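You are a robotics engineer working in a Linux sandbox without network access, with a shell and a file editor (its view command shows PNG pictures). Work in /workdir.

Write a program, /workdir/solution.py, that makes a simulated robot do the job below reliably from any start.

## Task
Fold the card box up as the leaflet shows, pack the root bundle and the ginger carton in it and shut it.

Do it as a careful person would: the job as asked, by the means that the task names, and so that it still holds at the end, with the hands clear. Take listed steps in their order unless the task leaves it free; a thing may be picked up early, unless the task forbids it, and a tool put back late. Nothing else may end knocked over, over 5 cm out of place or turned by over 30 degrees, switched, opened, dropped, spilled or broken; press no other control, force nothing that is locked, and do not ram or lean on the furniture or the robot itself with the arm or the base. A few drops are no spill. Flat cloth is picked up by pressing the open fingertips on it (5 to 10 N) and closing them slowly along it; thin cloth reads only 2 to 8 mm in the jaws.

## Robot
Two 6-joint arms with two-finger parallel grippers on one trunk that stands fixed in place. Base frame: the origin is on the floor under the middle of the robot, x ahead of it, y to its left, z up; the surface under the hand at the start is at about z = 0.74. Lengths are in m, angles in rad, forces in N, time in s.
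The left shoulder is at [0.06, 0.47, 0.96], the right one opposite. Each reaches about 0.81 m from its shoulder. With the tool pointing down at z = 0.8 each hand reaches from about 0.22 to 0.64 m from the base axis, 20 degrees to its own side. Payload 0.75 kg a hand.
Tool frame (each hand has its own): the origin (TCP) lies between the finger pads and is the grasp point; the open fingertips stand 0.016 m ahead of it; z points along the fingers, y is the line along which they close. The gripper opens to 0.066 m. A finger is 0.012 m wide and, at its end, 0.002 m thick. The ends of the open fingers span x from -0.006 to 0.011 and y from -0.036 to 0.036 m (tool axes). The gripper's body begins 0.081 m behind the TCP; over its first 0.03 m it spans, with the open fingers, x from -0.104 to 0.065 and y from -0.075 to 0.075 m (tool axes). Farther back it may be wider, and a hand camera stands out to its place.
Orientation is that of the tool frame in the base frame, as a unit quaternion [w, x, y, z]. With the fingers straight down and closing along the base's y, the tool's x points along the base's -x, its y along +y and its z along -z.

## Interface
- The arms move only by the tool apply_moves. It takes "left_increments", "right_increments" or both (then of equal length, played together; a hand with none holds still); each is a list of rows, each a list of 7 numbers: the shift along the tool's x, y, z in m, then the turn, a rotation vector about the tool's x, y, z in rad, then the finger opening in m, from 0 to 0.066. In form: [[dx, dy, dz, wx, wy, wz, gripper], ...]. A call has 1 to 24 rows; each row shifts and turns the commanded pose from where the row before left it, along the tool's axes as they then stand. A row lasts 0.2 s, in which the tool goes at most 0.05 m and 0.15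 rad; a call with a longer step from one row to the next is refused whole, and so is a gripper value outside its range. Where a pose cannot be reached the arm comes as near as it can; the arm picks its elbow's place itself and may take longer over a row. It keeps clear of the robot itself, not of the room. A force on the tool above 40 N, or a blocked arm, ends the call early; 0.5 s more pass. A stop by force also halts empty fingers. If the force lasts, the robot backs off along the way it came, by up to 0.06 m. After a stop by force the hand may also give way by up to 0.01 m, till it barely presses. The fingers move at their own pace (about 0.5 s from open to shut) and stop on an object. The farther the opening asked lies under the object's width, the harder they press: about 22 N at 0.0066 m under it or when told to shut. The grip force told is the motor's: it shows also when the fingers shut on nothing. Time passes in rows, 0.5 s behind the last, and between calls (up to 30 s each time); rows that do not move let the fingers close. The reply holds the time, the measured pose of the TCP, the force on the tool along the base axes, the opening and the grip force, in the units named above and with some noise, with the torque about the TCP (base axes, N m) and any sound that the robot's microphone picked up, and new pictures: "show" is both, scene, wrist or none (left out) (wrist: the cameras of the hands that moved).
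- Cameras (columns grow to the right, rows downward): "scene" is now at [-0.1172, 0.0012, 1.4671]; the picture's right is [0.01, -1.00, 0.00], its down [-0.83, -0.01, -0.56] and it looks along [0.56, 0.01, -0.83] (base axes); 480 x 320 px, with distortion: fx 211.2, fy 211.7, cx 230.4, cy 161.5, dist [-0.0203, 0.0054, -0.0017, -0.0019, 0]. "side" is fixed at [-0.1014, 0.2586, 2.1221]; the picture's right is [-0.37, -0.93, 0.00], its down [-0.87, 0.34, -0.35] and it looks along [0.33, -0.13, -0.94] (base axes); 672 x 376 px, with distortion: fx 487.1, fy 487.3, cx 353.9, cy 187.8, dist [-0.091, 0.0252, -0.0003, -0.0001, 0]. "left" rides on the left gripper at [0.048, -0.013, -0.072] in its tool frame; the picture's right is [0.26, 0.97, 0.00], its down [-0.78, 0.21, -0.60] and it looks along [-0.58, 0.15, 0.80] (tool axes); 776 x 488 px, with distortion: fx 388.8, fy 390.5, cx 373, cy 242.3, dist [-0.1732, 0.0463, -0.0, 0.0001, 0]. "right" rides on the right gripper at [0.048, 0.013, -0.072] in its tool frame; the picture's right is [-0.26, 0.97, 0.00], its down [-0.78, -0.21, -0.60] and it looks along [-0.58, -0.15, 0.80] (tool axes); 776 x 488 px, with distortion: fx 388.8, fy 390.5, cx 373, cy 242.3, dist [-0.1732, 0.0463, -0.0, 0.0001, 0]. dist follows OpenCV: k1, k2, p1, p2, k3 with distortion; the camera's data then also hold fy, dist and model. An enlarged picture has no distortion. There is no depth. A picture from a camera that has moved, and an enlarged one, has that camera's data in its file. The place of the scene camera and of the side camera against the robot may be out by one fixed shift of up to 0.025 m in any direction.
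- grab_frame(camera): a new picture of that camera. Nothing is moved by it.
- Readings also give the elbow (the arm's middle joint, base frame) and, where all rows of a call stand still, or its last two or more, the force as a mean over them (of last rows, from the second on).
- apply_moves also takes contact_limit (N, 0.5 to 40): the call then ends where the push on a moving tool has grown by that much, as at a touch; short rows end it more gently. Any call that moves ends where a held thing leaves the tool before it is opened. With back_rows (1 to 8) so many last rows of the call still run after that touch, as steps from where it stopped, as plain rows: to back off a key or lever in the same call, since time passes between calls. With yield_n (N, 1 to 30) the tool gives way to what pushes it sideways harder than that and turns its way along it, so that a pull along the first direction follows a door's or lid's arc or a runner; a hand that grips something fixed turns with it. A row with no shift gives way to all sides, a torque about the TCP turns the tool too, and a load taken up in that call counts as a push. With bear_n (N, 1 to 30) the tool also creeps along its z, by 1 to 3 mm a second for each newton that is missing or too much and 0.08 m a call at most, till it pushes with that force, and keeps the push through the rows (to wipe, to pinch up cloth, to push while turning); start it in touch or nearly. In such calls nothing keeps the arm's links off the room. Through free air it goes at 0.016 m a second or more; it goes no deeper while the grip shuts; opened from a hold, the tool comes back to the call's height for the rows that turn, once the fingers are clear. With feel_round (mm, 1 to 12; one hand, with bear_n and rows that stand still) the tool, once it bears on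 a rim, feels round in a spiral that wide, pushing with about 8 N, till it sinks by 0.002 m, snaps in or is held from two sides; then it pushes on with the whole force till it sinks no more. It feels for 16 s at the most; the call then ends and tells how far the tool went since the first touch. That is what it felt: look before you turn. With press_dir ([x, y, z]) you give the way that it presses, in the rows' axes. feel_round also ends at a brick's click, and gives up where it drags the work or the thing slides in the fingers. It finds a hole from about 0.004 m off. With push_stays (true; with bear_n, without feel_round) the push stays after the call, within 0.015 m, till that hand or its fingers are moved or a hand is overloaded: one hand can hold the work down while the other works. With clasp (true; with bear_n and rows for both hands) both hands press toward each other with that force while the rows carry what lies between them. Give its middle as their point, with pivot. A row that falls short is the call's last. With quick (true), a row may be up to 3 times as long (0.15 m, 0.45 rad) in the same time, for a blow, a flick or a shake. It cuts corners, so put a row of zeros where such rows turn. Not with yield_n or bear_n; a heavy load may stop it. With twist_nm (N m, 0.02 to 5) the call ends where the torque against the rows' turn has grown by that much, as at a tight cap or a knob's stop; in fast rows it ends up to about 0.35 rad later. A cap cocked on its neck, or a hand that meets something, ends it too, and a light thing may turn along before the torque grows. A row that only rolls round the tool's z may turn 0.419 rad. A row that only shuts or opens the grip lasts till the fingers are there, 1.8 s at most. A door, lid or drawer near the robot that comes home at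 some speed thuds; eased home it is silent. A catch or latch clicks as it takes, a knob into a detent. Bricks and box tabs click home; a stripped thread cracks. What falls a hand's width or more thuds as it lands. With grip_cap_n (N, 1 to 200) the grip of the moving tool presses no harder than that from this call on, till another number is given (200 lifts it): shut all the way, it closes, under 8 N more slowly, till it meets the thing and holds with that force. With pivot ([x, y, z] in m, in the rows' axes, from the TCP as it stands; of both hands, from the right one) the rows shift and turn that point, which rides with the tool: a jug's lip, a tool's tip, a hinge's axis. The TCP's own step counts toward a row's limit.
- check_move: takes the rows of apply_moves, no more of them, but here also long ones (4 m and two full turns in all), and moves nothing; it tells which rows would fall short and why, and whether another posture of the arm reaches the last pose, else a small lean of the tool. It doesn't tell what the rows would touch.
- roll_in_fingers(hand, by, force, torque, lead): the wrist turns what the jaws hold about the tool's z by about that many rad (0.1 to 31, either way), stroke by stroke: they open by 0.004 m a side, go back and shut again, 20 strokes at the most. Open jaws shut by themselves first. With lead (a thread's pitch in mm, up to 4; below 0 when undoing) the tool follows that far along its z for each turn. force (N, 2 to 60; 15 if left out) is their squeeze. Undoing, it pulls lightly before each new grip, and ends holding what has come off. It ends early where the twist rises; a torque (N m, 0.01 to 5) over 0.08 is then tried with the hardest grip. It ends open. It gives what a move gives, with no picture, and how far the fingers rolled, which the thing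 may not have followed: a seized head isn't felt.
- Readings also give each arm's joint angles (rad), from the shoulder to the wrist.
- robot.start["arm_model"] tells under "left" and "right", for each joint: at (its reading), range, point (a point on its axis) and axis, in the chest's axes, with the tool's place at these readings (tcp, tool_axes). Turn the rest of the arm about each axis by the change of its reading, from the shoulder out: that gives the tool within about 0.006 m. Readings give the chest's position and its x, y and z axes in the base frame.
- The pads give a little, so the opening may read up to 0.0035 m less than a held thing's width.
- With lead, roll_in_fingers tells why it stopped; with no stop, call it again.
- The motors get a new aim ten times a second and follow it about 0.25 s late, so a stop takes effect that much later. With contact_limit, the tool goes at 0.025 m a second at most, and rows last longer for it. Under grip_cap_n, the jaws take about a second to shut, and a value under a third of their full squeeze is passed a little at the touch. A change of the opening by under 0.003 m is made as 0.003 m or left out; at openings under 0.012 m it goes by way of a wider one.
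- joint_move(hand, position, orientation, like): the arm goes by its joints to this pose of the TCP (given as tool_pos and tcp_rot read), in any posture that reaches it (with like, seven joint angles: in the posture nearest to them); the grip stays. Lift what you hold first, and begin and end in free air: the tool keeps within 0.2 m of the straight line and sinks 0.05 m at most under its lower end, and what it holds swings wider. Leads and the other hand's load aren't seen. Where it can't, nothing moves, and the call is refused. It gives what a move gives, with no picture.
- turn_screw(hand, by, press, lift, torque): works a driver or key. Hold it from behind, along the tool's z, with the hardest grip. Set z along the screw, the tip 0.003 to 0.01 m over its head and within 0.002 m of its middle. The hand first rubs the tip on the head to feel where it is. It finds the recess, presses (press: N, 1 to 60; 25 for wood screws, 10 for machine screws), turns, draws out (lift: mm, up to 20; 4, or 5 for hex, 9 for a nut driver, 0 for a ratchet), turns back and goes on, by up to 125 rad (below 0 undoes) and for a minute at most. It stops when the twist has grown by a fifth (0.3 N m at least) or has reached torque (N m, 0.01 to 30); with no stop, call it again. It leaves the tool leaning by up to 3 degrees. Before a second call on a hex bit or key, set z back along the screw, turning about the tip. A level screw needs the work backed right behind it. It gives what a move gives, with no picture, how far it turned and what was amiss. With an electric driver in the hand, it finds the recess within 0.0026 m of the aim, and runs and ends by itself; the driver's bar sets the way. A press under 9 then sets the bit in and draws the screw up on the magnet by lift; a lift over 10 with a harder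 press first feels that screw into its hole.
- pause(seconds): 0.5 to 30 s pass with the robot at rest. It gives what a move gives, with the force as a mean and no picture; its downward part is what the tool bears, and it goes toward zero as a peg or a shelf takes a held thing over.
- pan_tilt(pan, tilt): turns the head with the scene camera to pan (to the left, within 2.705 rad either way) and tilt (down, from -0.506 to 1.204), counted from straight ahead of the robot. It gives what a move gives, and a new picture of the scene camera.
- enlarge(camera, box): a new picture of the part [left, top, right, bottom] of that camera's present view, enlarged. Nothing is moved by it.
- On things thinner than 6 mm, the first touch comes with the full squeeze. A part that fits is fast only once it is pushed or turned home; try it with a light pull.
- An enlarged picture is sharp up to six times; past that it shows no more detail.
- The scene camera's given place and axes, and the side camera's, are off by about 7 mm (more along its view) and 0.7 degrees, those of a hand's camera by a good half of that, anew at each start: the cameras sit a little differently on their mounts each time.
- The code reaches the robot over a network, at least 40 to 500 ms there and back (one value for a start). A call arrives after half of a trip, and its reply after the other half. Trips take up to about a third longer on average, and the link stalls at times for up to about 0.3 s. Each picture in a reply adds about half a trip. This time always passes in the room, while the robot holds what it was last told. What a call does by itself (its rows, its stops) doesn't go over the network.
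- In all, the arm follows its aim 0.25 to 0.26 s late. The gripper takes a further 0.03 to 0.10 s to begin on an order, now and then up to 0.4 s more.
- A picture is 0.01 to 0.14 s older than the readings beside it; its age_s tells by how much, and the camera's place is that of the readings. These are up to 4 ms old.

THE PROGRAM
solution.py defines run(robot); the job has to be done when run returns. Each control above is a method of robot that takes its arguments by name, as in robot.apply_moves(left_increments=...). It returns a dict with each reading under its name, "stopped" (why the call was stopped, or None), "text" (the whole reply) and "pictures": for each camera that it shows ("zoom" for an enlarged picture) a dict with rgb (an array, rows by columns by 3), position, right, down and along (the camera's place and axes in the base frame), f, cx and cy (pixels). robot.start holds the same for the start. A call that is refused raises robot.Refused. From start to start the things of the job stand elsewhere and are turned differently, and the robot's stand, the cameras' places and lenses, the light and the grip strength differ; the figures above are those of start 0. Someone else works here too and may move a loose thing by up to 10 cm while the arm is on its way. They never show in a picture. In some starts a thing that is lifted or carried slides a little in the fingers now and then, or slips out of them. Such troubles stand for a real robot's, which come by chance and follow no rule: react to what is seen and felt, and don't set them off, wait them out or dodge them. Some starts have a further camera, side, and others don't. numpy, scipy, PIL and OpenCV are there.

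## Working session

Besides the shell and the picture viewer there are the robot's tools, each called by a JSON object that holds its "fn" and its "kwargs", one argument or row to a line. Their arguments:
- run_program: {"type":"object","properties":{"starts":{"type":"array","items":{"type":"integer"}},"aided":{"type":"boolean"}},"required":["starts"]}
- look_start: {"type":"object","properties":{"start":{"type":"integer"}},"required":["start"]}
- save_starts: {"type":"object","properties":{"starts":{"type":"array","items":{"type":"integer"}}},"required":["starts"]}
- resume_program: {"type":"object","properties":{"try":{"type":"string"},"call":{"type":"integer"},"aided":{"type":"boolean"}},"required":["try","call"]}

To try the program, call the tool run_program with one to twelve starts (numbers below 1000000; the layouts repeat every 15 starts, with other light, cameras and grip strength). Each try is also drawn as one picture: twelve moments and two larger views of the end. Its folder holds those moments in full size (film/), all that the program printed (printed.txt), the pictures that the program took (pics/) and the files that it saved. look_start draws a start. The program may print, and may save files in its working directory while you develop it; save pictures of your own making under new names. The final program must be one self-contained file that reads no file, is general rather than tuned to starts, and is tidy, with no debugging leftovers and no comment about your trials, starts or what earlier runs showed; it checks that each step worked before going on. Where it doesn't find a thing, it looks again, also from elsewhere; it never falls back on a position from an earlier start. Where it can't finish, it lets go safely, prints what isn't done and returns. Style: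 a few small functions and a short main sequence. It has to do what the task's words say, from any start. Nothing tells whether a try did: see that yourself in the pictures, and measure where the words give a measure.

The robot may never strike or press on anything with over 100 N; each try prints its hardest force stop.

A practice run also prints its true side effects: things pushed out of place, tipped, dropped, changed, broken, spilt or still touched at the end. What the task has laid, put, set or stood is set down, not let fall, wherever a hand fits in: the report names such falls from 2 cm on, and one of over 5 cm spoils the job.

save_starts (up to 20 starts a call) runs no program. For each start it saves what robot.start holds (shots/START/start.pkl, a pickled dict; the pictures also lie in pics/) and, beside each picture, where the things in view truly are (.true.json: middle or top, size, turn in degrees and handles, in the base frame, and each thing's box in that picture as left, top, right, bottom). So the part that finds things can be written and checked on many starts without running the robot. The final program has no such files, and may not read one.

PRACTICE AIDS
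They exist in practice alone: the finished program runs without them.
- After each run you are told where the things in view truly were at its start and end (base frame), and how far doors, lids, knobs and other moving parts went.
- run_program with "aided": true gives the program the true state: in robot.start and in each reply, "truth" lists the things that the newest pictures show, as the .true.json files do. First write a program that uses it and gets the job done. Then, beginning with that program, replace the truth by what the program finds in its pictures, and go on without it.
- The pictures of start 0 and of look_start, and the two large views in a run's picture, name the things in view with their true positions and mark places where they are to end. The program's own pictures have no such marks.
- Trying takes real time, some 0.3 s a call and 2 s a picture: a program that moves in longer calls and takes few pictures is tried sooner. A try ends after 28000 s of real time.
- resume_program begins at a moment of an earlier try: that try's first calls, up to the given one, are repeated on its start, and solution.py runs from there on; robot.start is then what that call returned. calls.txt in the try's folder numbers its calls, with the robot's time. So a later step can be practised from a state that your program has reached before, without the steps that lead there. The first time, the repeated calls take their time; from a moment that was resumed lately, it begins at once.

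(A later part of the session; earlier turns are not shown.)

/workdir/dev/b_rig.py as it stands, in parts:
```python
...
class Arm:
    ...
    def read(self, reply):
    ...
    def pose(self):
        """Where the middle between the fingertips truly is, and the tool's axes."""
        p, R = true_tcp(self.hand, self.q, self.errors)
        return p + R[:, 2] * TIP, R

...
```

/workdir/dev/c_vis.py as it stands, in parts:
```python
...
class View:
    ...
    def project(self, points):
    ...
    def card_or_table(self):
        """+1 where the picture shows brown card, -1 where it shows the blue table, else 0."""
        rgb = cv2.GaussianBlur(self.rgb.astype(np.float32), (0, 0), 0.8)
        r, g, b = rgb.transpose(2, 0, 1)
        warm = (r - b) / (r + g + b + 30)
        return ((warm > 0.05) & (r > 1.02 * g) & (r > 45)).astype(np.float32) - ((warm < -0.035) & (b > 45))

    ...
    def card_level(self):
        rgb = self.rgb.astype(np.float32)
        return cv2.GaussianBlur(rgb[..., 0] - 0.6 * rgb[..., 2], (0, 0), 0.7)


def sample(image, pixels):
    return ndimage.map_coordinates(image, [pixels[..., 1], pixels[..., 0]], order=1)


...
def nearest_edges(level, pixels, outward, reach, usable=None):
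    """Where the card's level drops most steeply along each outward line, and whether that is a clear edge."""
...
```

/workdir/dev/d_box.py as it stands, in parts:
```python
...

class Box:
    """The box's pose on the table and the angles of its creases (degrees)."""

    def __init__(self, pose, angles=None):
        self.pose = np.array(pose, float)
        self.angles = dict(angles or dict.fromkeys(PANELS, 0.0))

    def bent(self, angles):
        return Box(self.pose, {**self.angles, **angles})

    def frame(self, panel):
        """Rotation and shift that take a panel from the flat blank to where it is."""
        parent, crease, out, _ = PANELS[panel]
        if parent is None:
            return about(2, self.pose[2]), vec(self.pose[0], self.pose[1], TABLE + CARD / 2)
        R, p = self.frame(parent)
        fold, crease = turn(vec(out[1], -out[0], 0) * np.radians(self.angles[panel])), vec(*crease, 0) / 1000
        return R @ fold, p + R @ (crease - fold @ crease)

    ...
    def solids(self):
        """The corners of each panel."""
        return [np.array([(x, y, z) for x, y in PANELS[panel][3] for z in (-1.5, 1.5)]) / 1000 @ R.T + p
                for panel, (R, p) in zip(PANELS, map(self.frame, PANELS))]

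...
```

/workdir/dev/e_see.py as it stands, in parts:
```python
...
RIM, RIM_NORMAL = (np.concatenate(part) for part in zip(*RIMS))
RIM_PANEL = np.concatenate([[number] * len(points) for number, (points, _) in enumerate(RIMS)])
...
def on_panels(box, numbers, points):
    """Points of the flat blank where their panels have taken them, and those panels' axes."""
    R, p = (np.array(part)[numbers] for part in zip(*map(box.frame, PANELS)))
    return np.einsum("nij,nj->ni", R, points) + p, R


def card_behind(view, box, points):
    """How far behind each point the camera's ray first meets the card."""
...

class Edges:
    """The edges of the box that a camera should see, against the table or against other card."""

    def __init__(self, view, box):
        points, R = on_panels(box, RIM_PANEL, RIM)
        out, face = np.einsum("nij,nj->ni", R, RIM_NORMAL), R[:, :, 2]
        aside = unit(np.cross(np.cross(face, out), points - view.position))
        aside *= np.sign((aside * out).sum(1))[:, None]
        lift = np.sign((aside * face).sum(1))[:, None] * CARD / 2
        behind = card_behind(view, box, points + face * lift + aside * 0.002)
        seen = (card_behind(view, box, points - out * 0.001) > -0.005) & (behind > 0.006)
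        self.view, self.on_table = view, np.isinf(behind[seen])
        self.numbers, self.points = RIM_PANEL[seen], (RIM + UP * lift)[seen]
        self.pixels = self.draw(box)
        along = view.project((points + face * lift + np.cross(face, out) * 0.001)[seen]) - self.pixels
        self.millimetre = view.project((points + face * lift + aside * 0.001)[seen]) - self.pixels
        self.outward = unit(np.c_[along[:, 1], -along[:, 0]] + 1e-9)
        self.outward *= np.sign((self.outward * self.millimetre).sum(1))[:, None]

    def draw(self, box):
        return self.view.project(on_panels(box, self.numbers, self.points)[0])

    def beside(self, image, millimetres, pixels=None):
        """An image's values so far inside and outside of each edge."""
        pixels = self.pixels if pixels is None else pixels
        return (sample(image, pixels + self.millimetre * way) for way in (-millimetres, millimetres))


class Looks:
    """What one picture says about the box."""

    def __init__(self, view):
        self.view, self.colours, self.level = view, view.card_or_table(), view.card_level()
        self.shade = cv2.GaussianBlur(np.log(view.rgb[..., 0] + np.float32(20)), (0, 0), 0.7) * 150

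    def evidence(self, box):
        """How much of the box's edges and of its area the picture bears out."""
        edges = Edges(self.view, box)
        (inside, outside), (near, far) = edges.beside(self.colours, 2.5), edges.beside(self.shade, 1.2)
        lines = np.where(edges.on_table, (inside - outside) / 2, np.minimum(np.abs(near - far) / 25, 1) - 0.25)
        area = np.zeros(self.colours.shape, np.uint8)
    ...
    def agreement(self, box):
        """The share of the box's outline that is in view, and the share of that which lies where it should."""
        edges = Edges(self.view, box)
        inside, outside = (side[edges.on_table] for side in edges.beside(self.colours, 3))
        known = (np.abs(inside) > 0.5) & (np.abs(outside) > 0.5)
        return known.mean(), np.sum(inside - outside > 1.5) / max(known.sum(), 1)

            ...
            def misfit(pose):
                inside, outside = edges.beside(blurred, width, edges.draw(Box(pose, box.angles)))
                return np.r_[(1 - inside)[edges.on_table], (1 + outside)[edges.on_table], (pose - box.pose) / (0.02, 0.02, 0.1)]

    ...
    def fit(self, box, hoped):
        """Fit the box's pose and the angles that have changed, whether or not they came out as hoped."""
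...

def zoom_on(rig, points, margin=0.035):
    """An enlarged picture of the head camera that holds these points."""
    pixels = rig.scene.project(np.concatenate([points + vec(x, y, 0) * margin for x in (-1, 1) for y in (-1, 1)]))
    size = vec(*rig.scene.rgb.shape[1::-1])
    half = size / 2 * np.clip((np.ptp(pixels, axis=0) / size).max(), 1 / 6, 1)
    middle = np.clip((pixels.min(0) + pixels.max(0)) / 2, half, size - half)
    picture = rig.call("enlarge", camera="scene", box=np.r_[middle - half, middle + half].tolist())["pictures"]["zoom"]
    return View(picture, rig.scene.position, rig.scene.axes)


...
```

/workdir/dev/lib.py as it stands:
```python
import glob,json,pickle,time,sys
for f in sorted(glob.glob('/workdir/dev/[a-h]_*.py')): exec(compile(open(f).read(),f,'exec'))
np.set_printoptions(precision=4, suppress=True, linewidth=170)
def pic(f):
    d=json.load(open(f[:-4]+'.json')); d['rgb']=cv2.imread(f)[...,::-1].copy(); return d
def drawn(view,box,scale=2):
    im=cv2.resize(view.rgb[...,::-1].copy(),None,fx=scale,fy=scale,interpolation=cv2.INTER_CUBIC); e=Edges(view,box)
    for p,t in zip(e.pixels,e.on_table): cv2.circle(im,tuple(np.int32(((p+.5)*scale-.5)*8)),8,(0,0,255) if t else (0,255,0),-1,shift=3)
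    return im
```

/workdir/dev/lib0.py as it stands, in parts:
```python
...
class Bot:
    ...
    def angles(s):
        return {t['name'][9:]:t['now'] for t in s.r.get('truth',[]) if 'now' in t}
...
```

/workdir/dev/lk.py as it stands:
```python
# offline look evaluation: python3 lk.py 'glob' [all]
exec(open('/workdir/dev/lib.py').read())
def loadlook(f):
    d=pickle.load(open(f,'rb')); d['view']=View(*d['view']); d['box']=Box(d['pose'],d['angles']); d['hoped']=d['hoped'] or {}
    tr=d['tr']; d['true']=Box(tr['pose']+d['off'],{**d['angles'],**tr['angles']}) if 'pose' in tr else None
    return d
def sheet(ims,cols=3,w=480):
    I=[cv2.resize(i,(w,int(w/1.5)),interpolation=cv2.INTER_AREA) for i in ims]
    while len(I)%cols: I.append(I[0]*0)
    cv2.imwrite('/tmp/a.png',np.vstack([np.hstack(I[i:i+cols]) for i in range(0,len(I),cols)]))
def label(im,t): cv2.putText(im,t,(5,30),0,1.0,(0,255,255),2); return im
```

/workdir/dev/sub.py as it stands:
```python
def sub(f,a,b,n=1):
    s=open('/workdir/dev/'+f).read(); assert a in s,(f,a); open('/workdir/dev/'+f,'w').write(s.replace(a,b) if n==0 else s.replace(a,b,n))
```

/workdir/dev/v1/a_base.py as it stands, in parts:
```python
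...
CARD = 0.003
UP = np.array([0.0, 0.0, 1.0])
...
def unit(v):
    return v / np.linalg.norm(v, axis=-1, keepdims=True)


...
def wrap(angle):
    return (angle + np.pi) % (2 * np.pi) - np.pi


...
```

View /tmp/a.png

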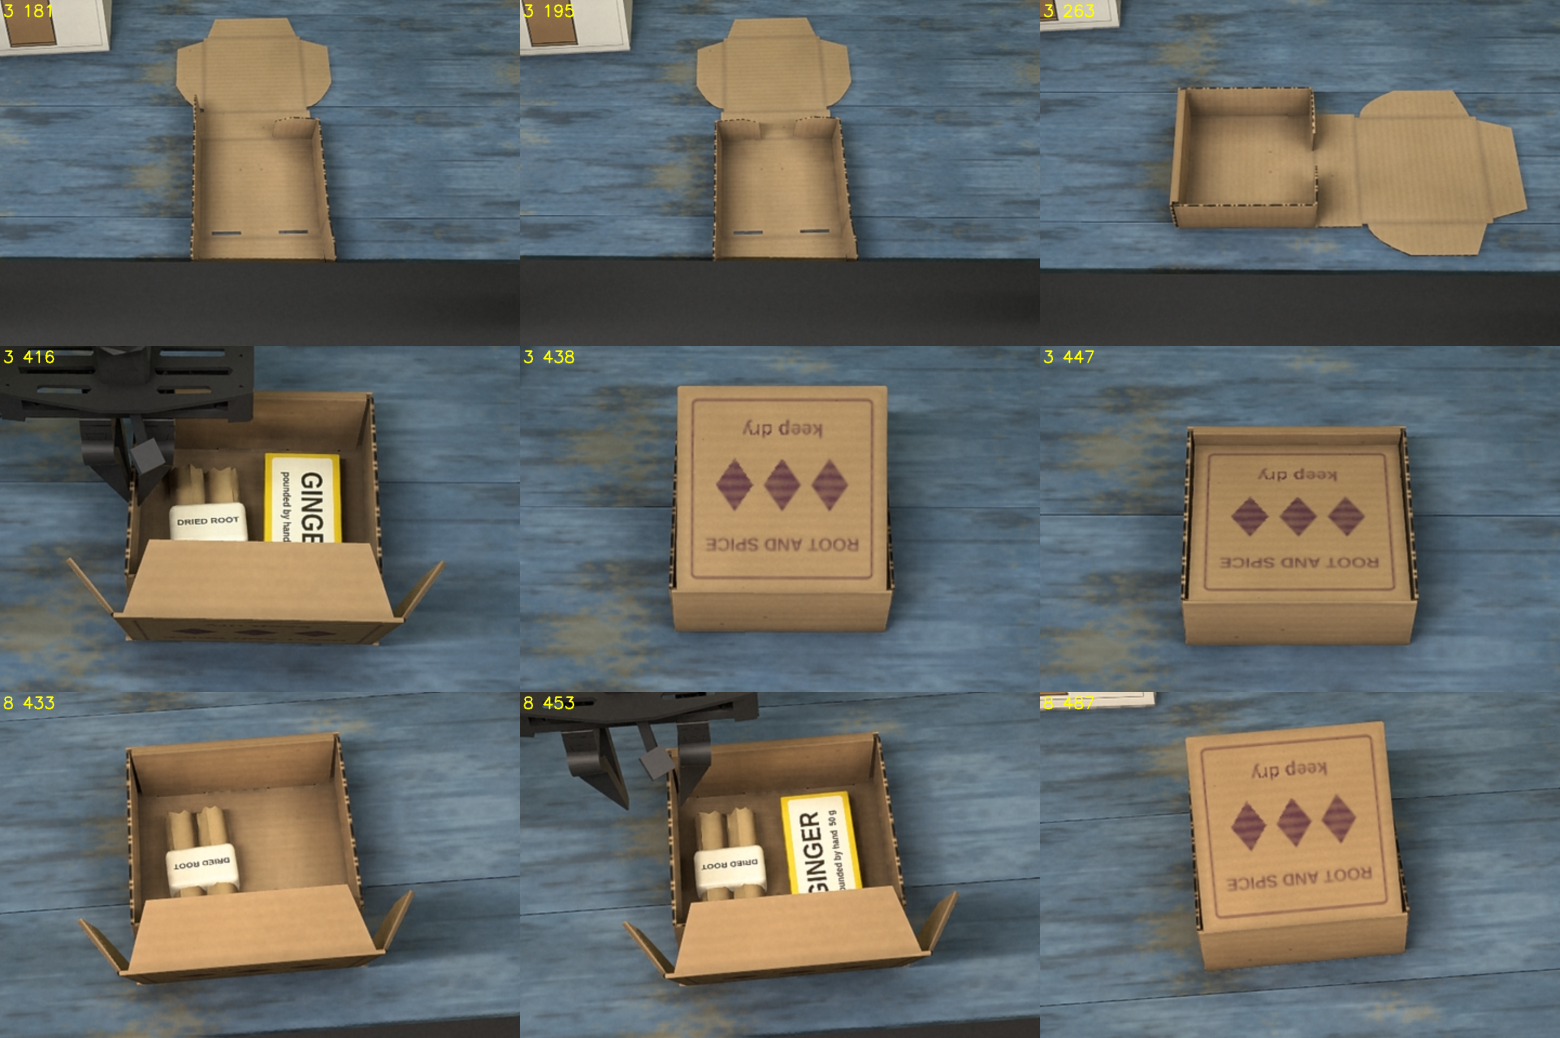

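```bash
cd /workdir; cat > /tmp/v.py <<'E'
exec(open('/workdir/dev/lk.py').read())
ims=[]
for r,ns in (('047_start3',(181,416)),('047_start8',(169,184,433,325))):
    for n in ns:
        d=loadlook('/workdir/runs/%s/look%03d.pk'%(r,n)); L=Looks(d['view']); t=time.time(); f=L.fit(d['box'],d['hoped'])
        ims.append(label(drawn(d['view'],f),'%s %d'%(r[-1],n))); ims.append(drawn(d['view'],d['true'])); ims.append(cv2.cvtColor(np.uint8(L.colours*127+127),cv2.COLOR_GRAY2BGR))
        print(r,n,round(time.time()-t,1),L.agreement(f),L.agreement(d['true']),L.evidence(f),L.evidence(d['true']),(d['box'].pose-d['true'].pose),(f.pose-d['true'].pose))
sheet(ims,3,480)
E
python3 /tmp/v.py; sed -n '/CHECKPOINT wings_and_flap/,/CHECKPOINT back_wall/p' runs/047_start8/printed.txt
```

```text
047_start3 181 0.5 (np.float64(0.635036496350365), np.float64(0.7471264367816092)) (np.float64(0.5800865800865801), np.float64(0.9701492537313433)) 1230.3781333964946 1228.5787131276547 [ 0.0011 -0.0003 -0.0069] [-0.      0.0001 -0.0073]
047_start3 416 0.2 (np.float64(0.7422360248447205), np.float64(0.7238493723849372)) (np.float64(0.7874251497005988), np.float64(0.9923954372623575)) 526.7051484727554 671.1878922158604 [ 0.0021 -0.     -6.2657] [ 0.0004 -0.0042 -6.2826]
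047_start8 169 0.1 (np.float64(0.48201438848920863), np.float64(0.6940298507462687)) (np.float64(0.4753521126760563), np.float64(0.6444444444444445)) 1432.9535052523522 1431.8026635366025 [-0.0002  0.0032 -0.0093] [ 0.0009  0.0013 -0.0143]
047_start8 184 1.1 (np.float64(0.5302491103202847), np.float64(0.6040268456375839)) (np.float64(0.5104895104895105), np.float64(0.6095890410958904)) 1254.2420702280042 1267.1496483402084 [0.001 0.002 0.   ] [ 0.0003  0.0003 -0.0069]
047_start8 433 0.2 (np.float64(0.756578947368421), np.float64(0.7)) (np.float64(0.7857142857142857), np.float64(0.9665071770334929)) 610.1643112892925 702.8555239756804 [-0.001  -0.0061 -0.0006] [ 0.0001  0.0032 -0.011 ]
047_start8 325 0.6 (np.float64(0.4849624060150376), np.float64(0.8372093023255814)) (np.float64(0.5968379446640316), np.float64(0.8741721854304636)) 1171.2853263078473 1191.5789961753662 [-0.0016  0.0049 -6.2905] [ 0.      0.0028 -6.2769]
CHECKPOINT wings_and_flap call 350
  t None
pinched #354 l err [-2.1  1.2  2.7] F [-2.  1.  6.] w 1.9 
carried #355 l err [-2.3 -0.9  2.9] F [  9. -19.   6.] w 1.9 
carried #357 l err [ 0.3 -1.7 -2.2] F [-10.  19.  -8.] w 1.9 bw=-1
under #360 r err [-1.3  4.4 -0.6] F [10.  9.  8.] w 66.0 
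carried #361 l err [-2.1 -4.   7. ] F [ 13. -26.  13.] w 1.9 bw=4
back #367 r err [-1.1 -0.1  3.6] F [ 1.  4. -8.] w 66.0 lid=31
back #368 r err [ 3.7  0.5 -1. ] F [10. 14.  0.] w 66.0 lid=10
back #369 r err [ 2.4  2.  -3.6] F [12. 17.  1.] w 66.0 
LOOK #375 survey ok [ 0.36   0.104 -3.107] [ 0.7  0.5 -0.2] back=4(5) lid=10(8)
The back stands at only 5 degrees.
pinched #379 l err [-0.4  0.9  1.2] F [-5. 10. 10.] w 1.9 
carried #380 l err [ 0.5 -1.5  1.8] F [  8. -18.   4.] w 1.9 
carried #382 l err [ 0.  -0.1 -1. ] F [-9. 18. -4.] w 1.9 
under #385 r err [-0.   0.  -1.2] F [10.  7.  6.] w 66.0 lf=104 lid=13
carried #386 l err [-1.2 -0.2  1.7] F [  9. -18.   5.] w 1.9 lf=104
back #392 r err [0.9 1.5 3.7] F [-0.  3. -9.] w 66.0 lid=34
back #393 r err [ 1.5  1.2 -1.7] F [11. 15.  1.] w 66.0 lid=42 bw=65
back #394 r err [ 2.2  0.9 -2.4] F [10. 17.  1.] w 65.8 lid=41 bw=87
LOOK #400 survey ok [ 0.358  0.092 -3.142] [ 0.5  0.2 -0.1] back=46(45) lid=20(19)
CHECKPOINT back_wall call 400
```

View /tmp/a.png

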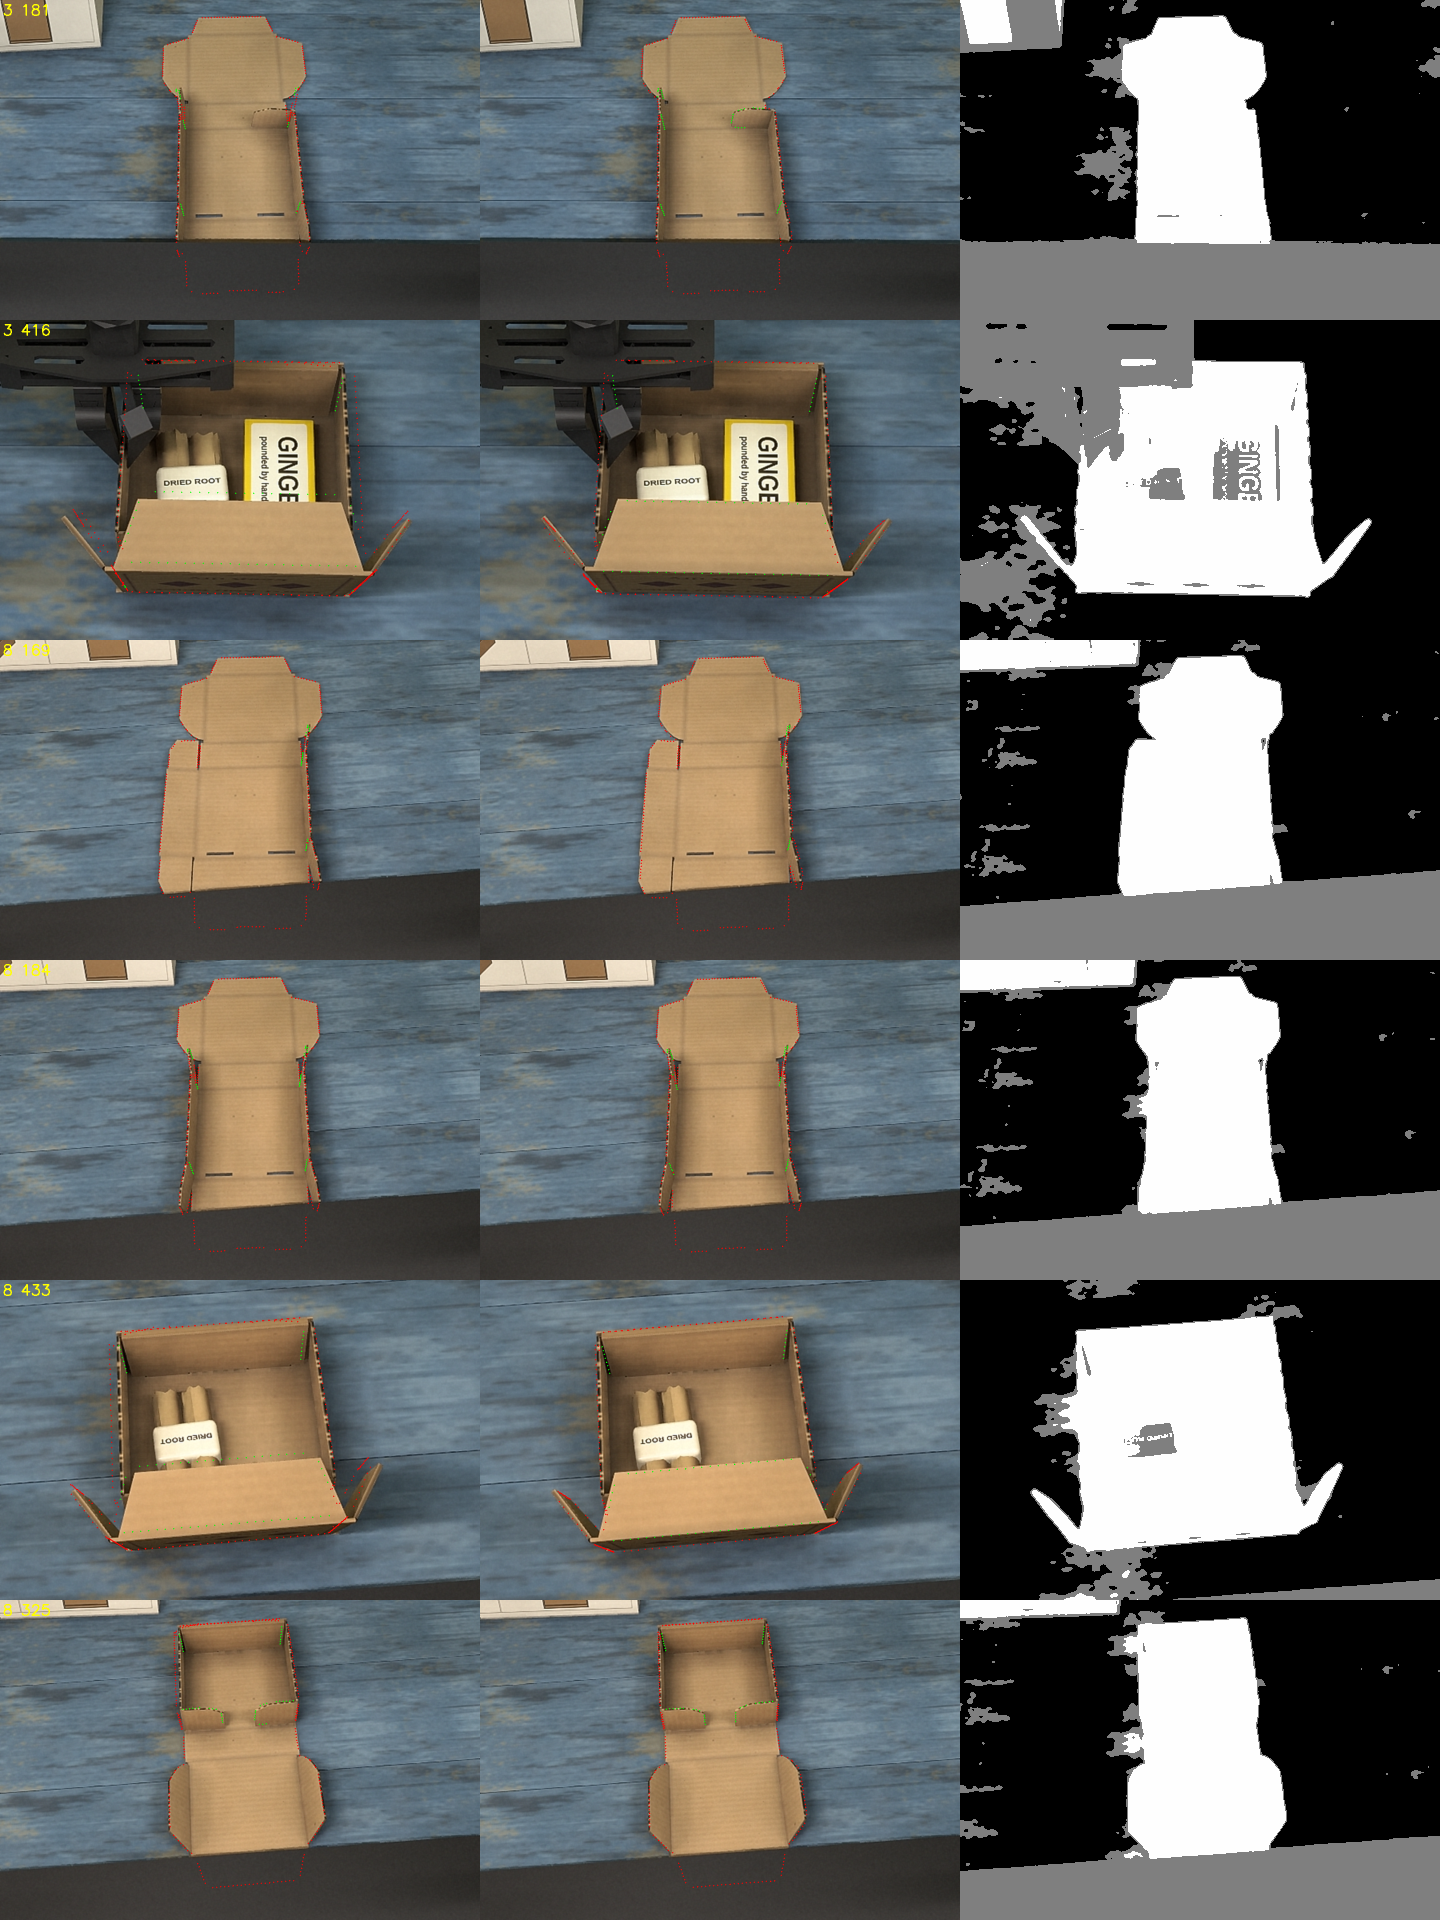

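```bash
cd /workdir/dev; python3 - <<'E'
s=open('e_see.py').read()
a=s.index('class Edges:'); b=s.index('def zoom_on')
new='''class Edges:
    """The edges of the box that a camera should see, against the table or against other card."""

    def __init__(self, view, box):
        points, R = on_panels(box, RIM_PANEL, RIM)
        out, face = np.einsum("nij,nj->ni", R, RIM_NORMAL), R[:, :, 2]
        aside = unit(np.cross(np.cross(face, out), points - view.position))
        aside *= np.sign((aside * out).sum(1))[:, None]
        lift = np.sign((aside * face).sum(1))[:, None] * CARD / 2
        behind = np.minimum(*(card_behind(view, box, points + face * lift + aside * way) for way in (0.002, 0.005)))
        seen = (card_behind(view, box, points - out * 0.001) > -0.005) & (behind > 0.006)
        self.view, self.on_table = view, np.isinf(behind[seen])
        self.numbers, self.points = RIM_PANEL[seen], (RIM + UP * lift)[seen]
        self.pixels = self.draw(box)
        along = view.project((points + face * lift + np.cross(face, out) * 0.001)[seen]) - self.pixels
        self.millimetre = view.project((points + face * lift + aside * 0.001)[seen]) - self.pixels
        self.outward = unit(np.c_[along[:, 1], -along[:, 0]] + 1e-9)
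        self.outward *= np.sign((self.outward * self.millimetre).sum(1))[:, None]
        self.scale = np.linalg.norm(self.millimetre, axis=1).mean()
        self.length = np.linalg.norm(along, axis=1) / self.scale

    def draw(self, box):
        return self.view.project(on_panels(box, self.numbers, self.points)[0])

    def beside(self, image, millimetres, pixels=None):
        """An image's values so far inside and outside of each edge."""
        pixels = self.pixels if pixels is None else pixels
        return (sample(image, pixels + self.millimetre * way) for way in (-millimetres, millimetres))


def adjust(box, panels, misfit, spread):
    """The box with its pose and some angles changed a little, so as to make misfit(box) small."""
    start, spread = np.r_[box.pose, [box.angles[panel] for panel in panels]], spread * np.r_[0.01, 0.01, 0.05, [4] * len(panels)]

    def model(x):
        return Box(x[:3], {**box.angles, **dict(zip(panels, x[3:]))})

    return model(least_squares(lambda x: np.r_[misfit(model(x)), (x - start) / spread], start, x_scale=spread, max_nfev=12).x)


class Looks:
    """What one picture says about the box."""

    def __init__(self, view):
        self.view, self.colours, self.level = view, view.card_or_table(), view.card_level()
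        self.shade = cv2.GaussianBlur(np.log(view.rgb[..., 0] + np.float32(20)), (0, 0), 0.7) * 150
        self.lines = cv2.GaussianBlur(np.hypot(*np.gradient(self.shade)), (0, 0), 0.8)

    def area(self, box):
        area = np.zeros(self.colours.shape, np.uint8)
        for solid in box.solids():
            cv2.fillConvexPoly(area, cv2.convexHull(np.int32(self.view.project(solid) * 8)), 1, shift=3)
        return np.float32(area)

    def evidence(self, box):
        """How much of the box's edges and of its area the picture bears out."""
        edges = Edges(self.view, box)
        inside, outside = edges.beside(self.colours, 2.5)
        sharp = np.minimum(sample(self.lines, edges.pixels - edges.millimetre) / 10, 1) - 0.3
        lines = np.where(edges.on_table, (inside - outside - np.abs(inside * outside)) / 2, sharp * (inside > 0))
        return lines @ edges.length + (self.colours * self.area(box)).sum() / edges.scale ** 2 / 40

    def agreement(self, box):
        """The share of the box's outline that is in view, and the share of that which lies where it should."""
        edges = Edges(self.view, box)
        (inside, outside), broad = edges.beside(self.colours, 3), next(edges.beside(self.area(box), 3)) > 0.9
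        outline = edges.on_table & broad
        known = outline & (np.abs(inside) > 0.5) & (np.abs(outside) > 0.5)
        return known.sum() / max(outline.sum(), 1), np.sum(known & (inside - outside > 1.5)) / max(known.sum(), 1)

    def shift(self, box, panels):
        """Move the whole box onto the card in the picture."""
        for width in (9, 4):
            edges = Edges(self.view, box)
            blurred, drawn, known = (cv2.GaussianBlur(image, (0, 0), 0.7 * width * edges.scale)
                                     for image in (self.colours, 2 * self.area(box) - 1, np.abs(self.colours)))
            expected, weight = (np.array([*edges.beside(image, width / 2)]) for image in (drawn, known))
            seen, weight = blurred / np.maximum(known, 0.2), weight.min(0) ** 3 * edges.on_table
            box = adjust(box, panels, lambda box: (([*edges.beside(seen, width / 2, edges.draw(box))] - expected) * weight).ravel(), 2)
        return box

    def settle(self, box, panels):
        """Fit the pose and some angles to the nearest edges."""
        for reach in (4, 2.5):
            edges = Edges(self.view, box)
            inside, outside = edges.beside(self.colours, 4)
            found, good = nearest_edges(self.level, edges.pixels, edges.outward, reach)
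            good &= edges.on_table & (inside > 0.5) & (outside < -0.5)
            contrast = np.sign(np.subtract(*edges.beside(self.shade, 1.5)))
            for sign in (1, -1):
                inner, clear = nearest_edges(self.shade * sign, edges.pixels, edges.outward, reach / 2)
                clear &= ~edges.on_table & (contrast == sign) & (inside > 0.5) & (outside > 0.5)
                found[clear], good = inner[clear], good | clear
            weight = good * np.where(edges.on_table, 1, 0.4)
            box = adjust(box, panels, lambda box: np.arctan(((edges.draw(box) - found) * edges.outward).sum(1) * 3 / reach) * weight, 1)
        return box

    def scan(self, box, panel):
        """The box with one crease at whatever angle the picture bears out best."""
        likely = box.angles[panel]
        return max((box.bent({panel: angle}) for angle in likely + np.arange(-96, 97, 4) if -25 < angle < 112),
                   key=lambda box: self.evidence(box) - min(0.2 * abs(box.angles[panel] - likely), 5))

    def fit(self, box, hoped):
        """Fit the box's pose and its loose creases, whether or not a fold has come out as hoped."""
        guesses = []
        for guess in [box.bent(hoped)] + [box] * bool(hoped):
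            guess = self.shift(guess, guess.loose())
            guess = self.settle(guess, guess.loose())
            for panel in list(hoped)[:1]:
                guess = self.scan(guess, panel)
                guess = self.settle(guess, guess.loose())
            guesses.append((self.evidence(guess) - 3 * len(guesses), guess))
        return max(guesses, key=lambda guess: guess[0])[1]


'''
open('e_see.py','w').write(s[:a]+new+s[b:])
from sub import sub
sub('d_box.py','''    def frame(self, panel):''','''    def loose(self):
        """The creases that have been folded and that nothing holds at a set angle."""
        held = LOCKED if self.angles["inner"] == LOCKED["inner"] else ()
        return [panel for panel, angle in self.angles.items() if angle != 0 and panel not in held]

    def frame(self, panel):''')
sub('d_box.py','''class Box:''','''LOCKED = {"front": 90, "top": 82, "inner": 98, **{panel + s: 89.6 for panel in ("side", "front ear") for s in "+-"}}


class Box:''')
E
cat >> lk.py <<'E'
def canon(d):
    # logged priors -> what the program would hold
    for b in (d['box'],d['true']):
        if b.angles['inner']>60: b.angles.update(LOCKED)
    if 'front' in d['hoped']: d['hoped']=dict(LOCKED)
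    return d
def judge(d,box,hoped,tag):
    L=Looks(d['view']); f=L.fit(box,hoped); t=d['true']; a=L.agreement(f)
    e=np.r_[(f.pose-t.pose)[:2]*1000,np.degrees(wrap(f.pose[2]-t.pose[2]))]
    da={k:(round(t.angles[k]),round(f.angles[k])) for k in f.angles if abs(f.angles[k]-t.angles[k])>(5 if k in list(hoped)[:1] else 9)}
    bad=np.hypot(*e[:2])>2.5 or abs(e[2])>1.3 or da or a[0]<0.3 or a[1]<0.8
    if bad: print(tag,d['who'],e.round(1),np.round(a,2),list(hoped)[:1],da)
    return e,a,f,bad
if __name__=='__main__' and len(sys.argv)>1:
    mode=sys.argv[2] if len(sys.argv)>2 else 'n'; rng=np.random.default_rng(0); E=[];A=[]; ims=[]; t0=time.time()
    for run in sorted(glob.glob('/workdir/runs/'+sys.argv[1])):
        D=[(f,loadlook(f)) for f in sorted(glob.glob(run+'/look*.pk'))]; D=[(f,canon(d)) for f,d in D if d['true'] and not isinstance(d['off'],int)]; prev=None
        for f,d in D:
            tag=run.split('/')[-1]+' '+f[-6:-3]; r=None
            if mode=='n' or mode=='h' and d['hoped']: r=judge(d,d['box'],d['hoped'],tag)
            if mode=='p': r=judge(d,Box(d['true'].pose+rng.uniform(-1,1,3)*[.015,.015,.07],d['box'].angles),d['hoped'],tag)
            if mode=='f' and d['hoped'] and prev: r=judge(prev,prev['box'].bent({k:prev['true'].angles[k] for k in prev['hoped']}),d['hoped'],tag)
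            if d['who']=='survey': prev=d
            if r:
                E.append(r[0]); A.append(r[1])
                if r[3]: ims.append(label(drawn((prev if 0 else d)['view'],r[2]),tag[-12:]))
    print(len(E),'mean',np.mean(E,0),'sd',np.std(E,0),'max',np.abs(E).max(0),'agree min',np.min(A,0),'s/look %.2f'%((time.time()-t0)/len(E)))
    if ims: sheet(ims[:12])
E
python3 lk.py '047*'
```

```text
047_start3 195 survey [ 0.9  0.4 -0.2] [0.59 0.93] ['back ear-'] {'back ear-': (90, -9)}
047_start3 438 survey [ 0.5 -0.3  0.1] [0.92 0.98] ['back'] {'flap': (104, 114)}
047_start8 085 survey [-39.3  -7.   15.5] [0.62 0.1 ] [] {}
047_start8 184 survey [ 0.4  0.5 -0.5] [0.49 0.73] ['side-'] {}
047_start8 198 survey [ 1.1  1.4 -0.7] [0.49 0.73] ['back ear+'] {'back ear+': (90, -10)}
047_start8 200 confirm [ 0.9  0.4 -0.4] [0.32 0.72] [] {}
047_start8 214 confirm [ 0.8  1.2 -0.6] [0.43 0.79] [] {}
047_start8 229 confirm [ 0.6  0.  -0.2] [0.35 0.79] [] {}
047_start8 245 confirm [ 0.4  0.3 -0.7] [0.34 0.79] [] {}
047_start8 306 confirm [ 0.6 -1.1 -0.3] [0.47 0.72] [] {}
047_start8 332 bring [ 2.2  0.1 -0. ] [0.63 0.78] [] {}
047_start8 459 survey [-15.1  -1.   -0.2] [0.81 0.78] ['back'] {'back': (44, 85), 'lid': (19, 77), 'wing+': (56, 88), 'wing-': (58, 88)}
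047_start8 487 survey [ 0.3 -0.2 -0. ] [0.73 0.89] ['back'] {'flap': (104, 113)}
047_start8 496 survey [ 0.2 -0.4 -0.5] [0.78 0.96] ['lid'] {'lid': (93, 85)}
109 mean [ 0.0298  0.2877 -0.0247] sd [4.0923 0.8865 1.5243] max [39.3009  6.9811 15.4769] agree min [0.3154 0.1014] s/look 0.43
```

```bash
cd /workdir; cat > /tmp/v.py <<'E'
__name__='x'
exec(open('/workdir/dev/lk.py').read())
ims=[]
for r,ns in (('047_start3',(195,)),('047_start8',(198,306,459,496,85))):
    for n in ns:
        d=canon(loadlook('/workdir/runs/%s/look%03d.pk'%(r,n))); L=Looks(d['view']); t=time.time(); f=L.fit(d['box'],d['hoped']); T=Box(f.pose,d['true'].angles)
        ims.append(label(drawn(d['view'],f),'%s %d'%(r[-1],n))); ims.append(drawn(d['view'],T)); ims.append(cv2.cvtColor(np.uint8(np.clip(L.lines*12,0,255)),cv2.COLOR_GRAY2BGR))
        print(r,n,L.evidence(f),L.evidence(T),L.evidence(d['true']),Edges(d['view'],f).scale,Edges(d['view'],T).scale)
sheet(ims,3,640)
E
python3 /tmp/v.py
```

```text
047_start3 195 1439.9549287138607 1439.1978314813493 1437.1763372804821 0.7080674078227944 0.7111032159199296
047_start8 198 1485.791526194608 1490.8426286666202 1470.6468964095523 0.7023778462297585 0.7063093958856691
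047_start8 306 1343.7989361626717 1347.9746616034051 1343.045695536705 0.7589909128812556 0.7590149118349929
047_start8 459 665.1368619139344 356.4405498063113 612.9713821879739 1.2222353719728316 1.3340114937154608
047_start8 496 719.8064114385154 700.3726101727516 697.7317131808422 1.2713978147895315 1.2632121760966213
047_start8 85 1541.075485151974 1540.926018336233 2080.5704489850555 0.6900118893410505 0.6900514562705476
```

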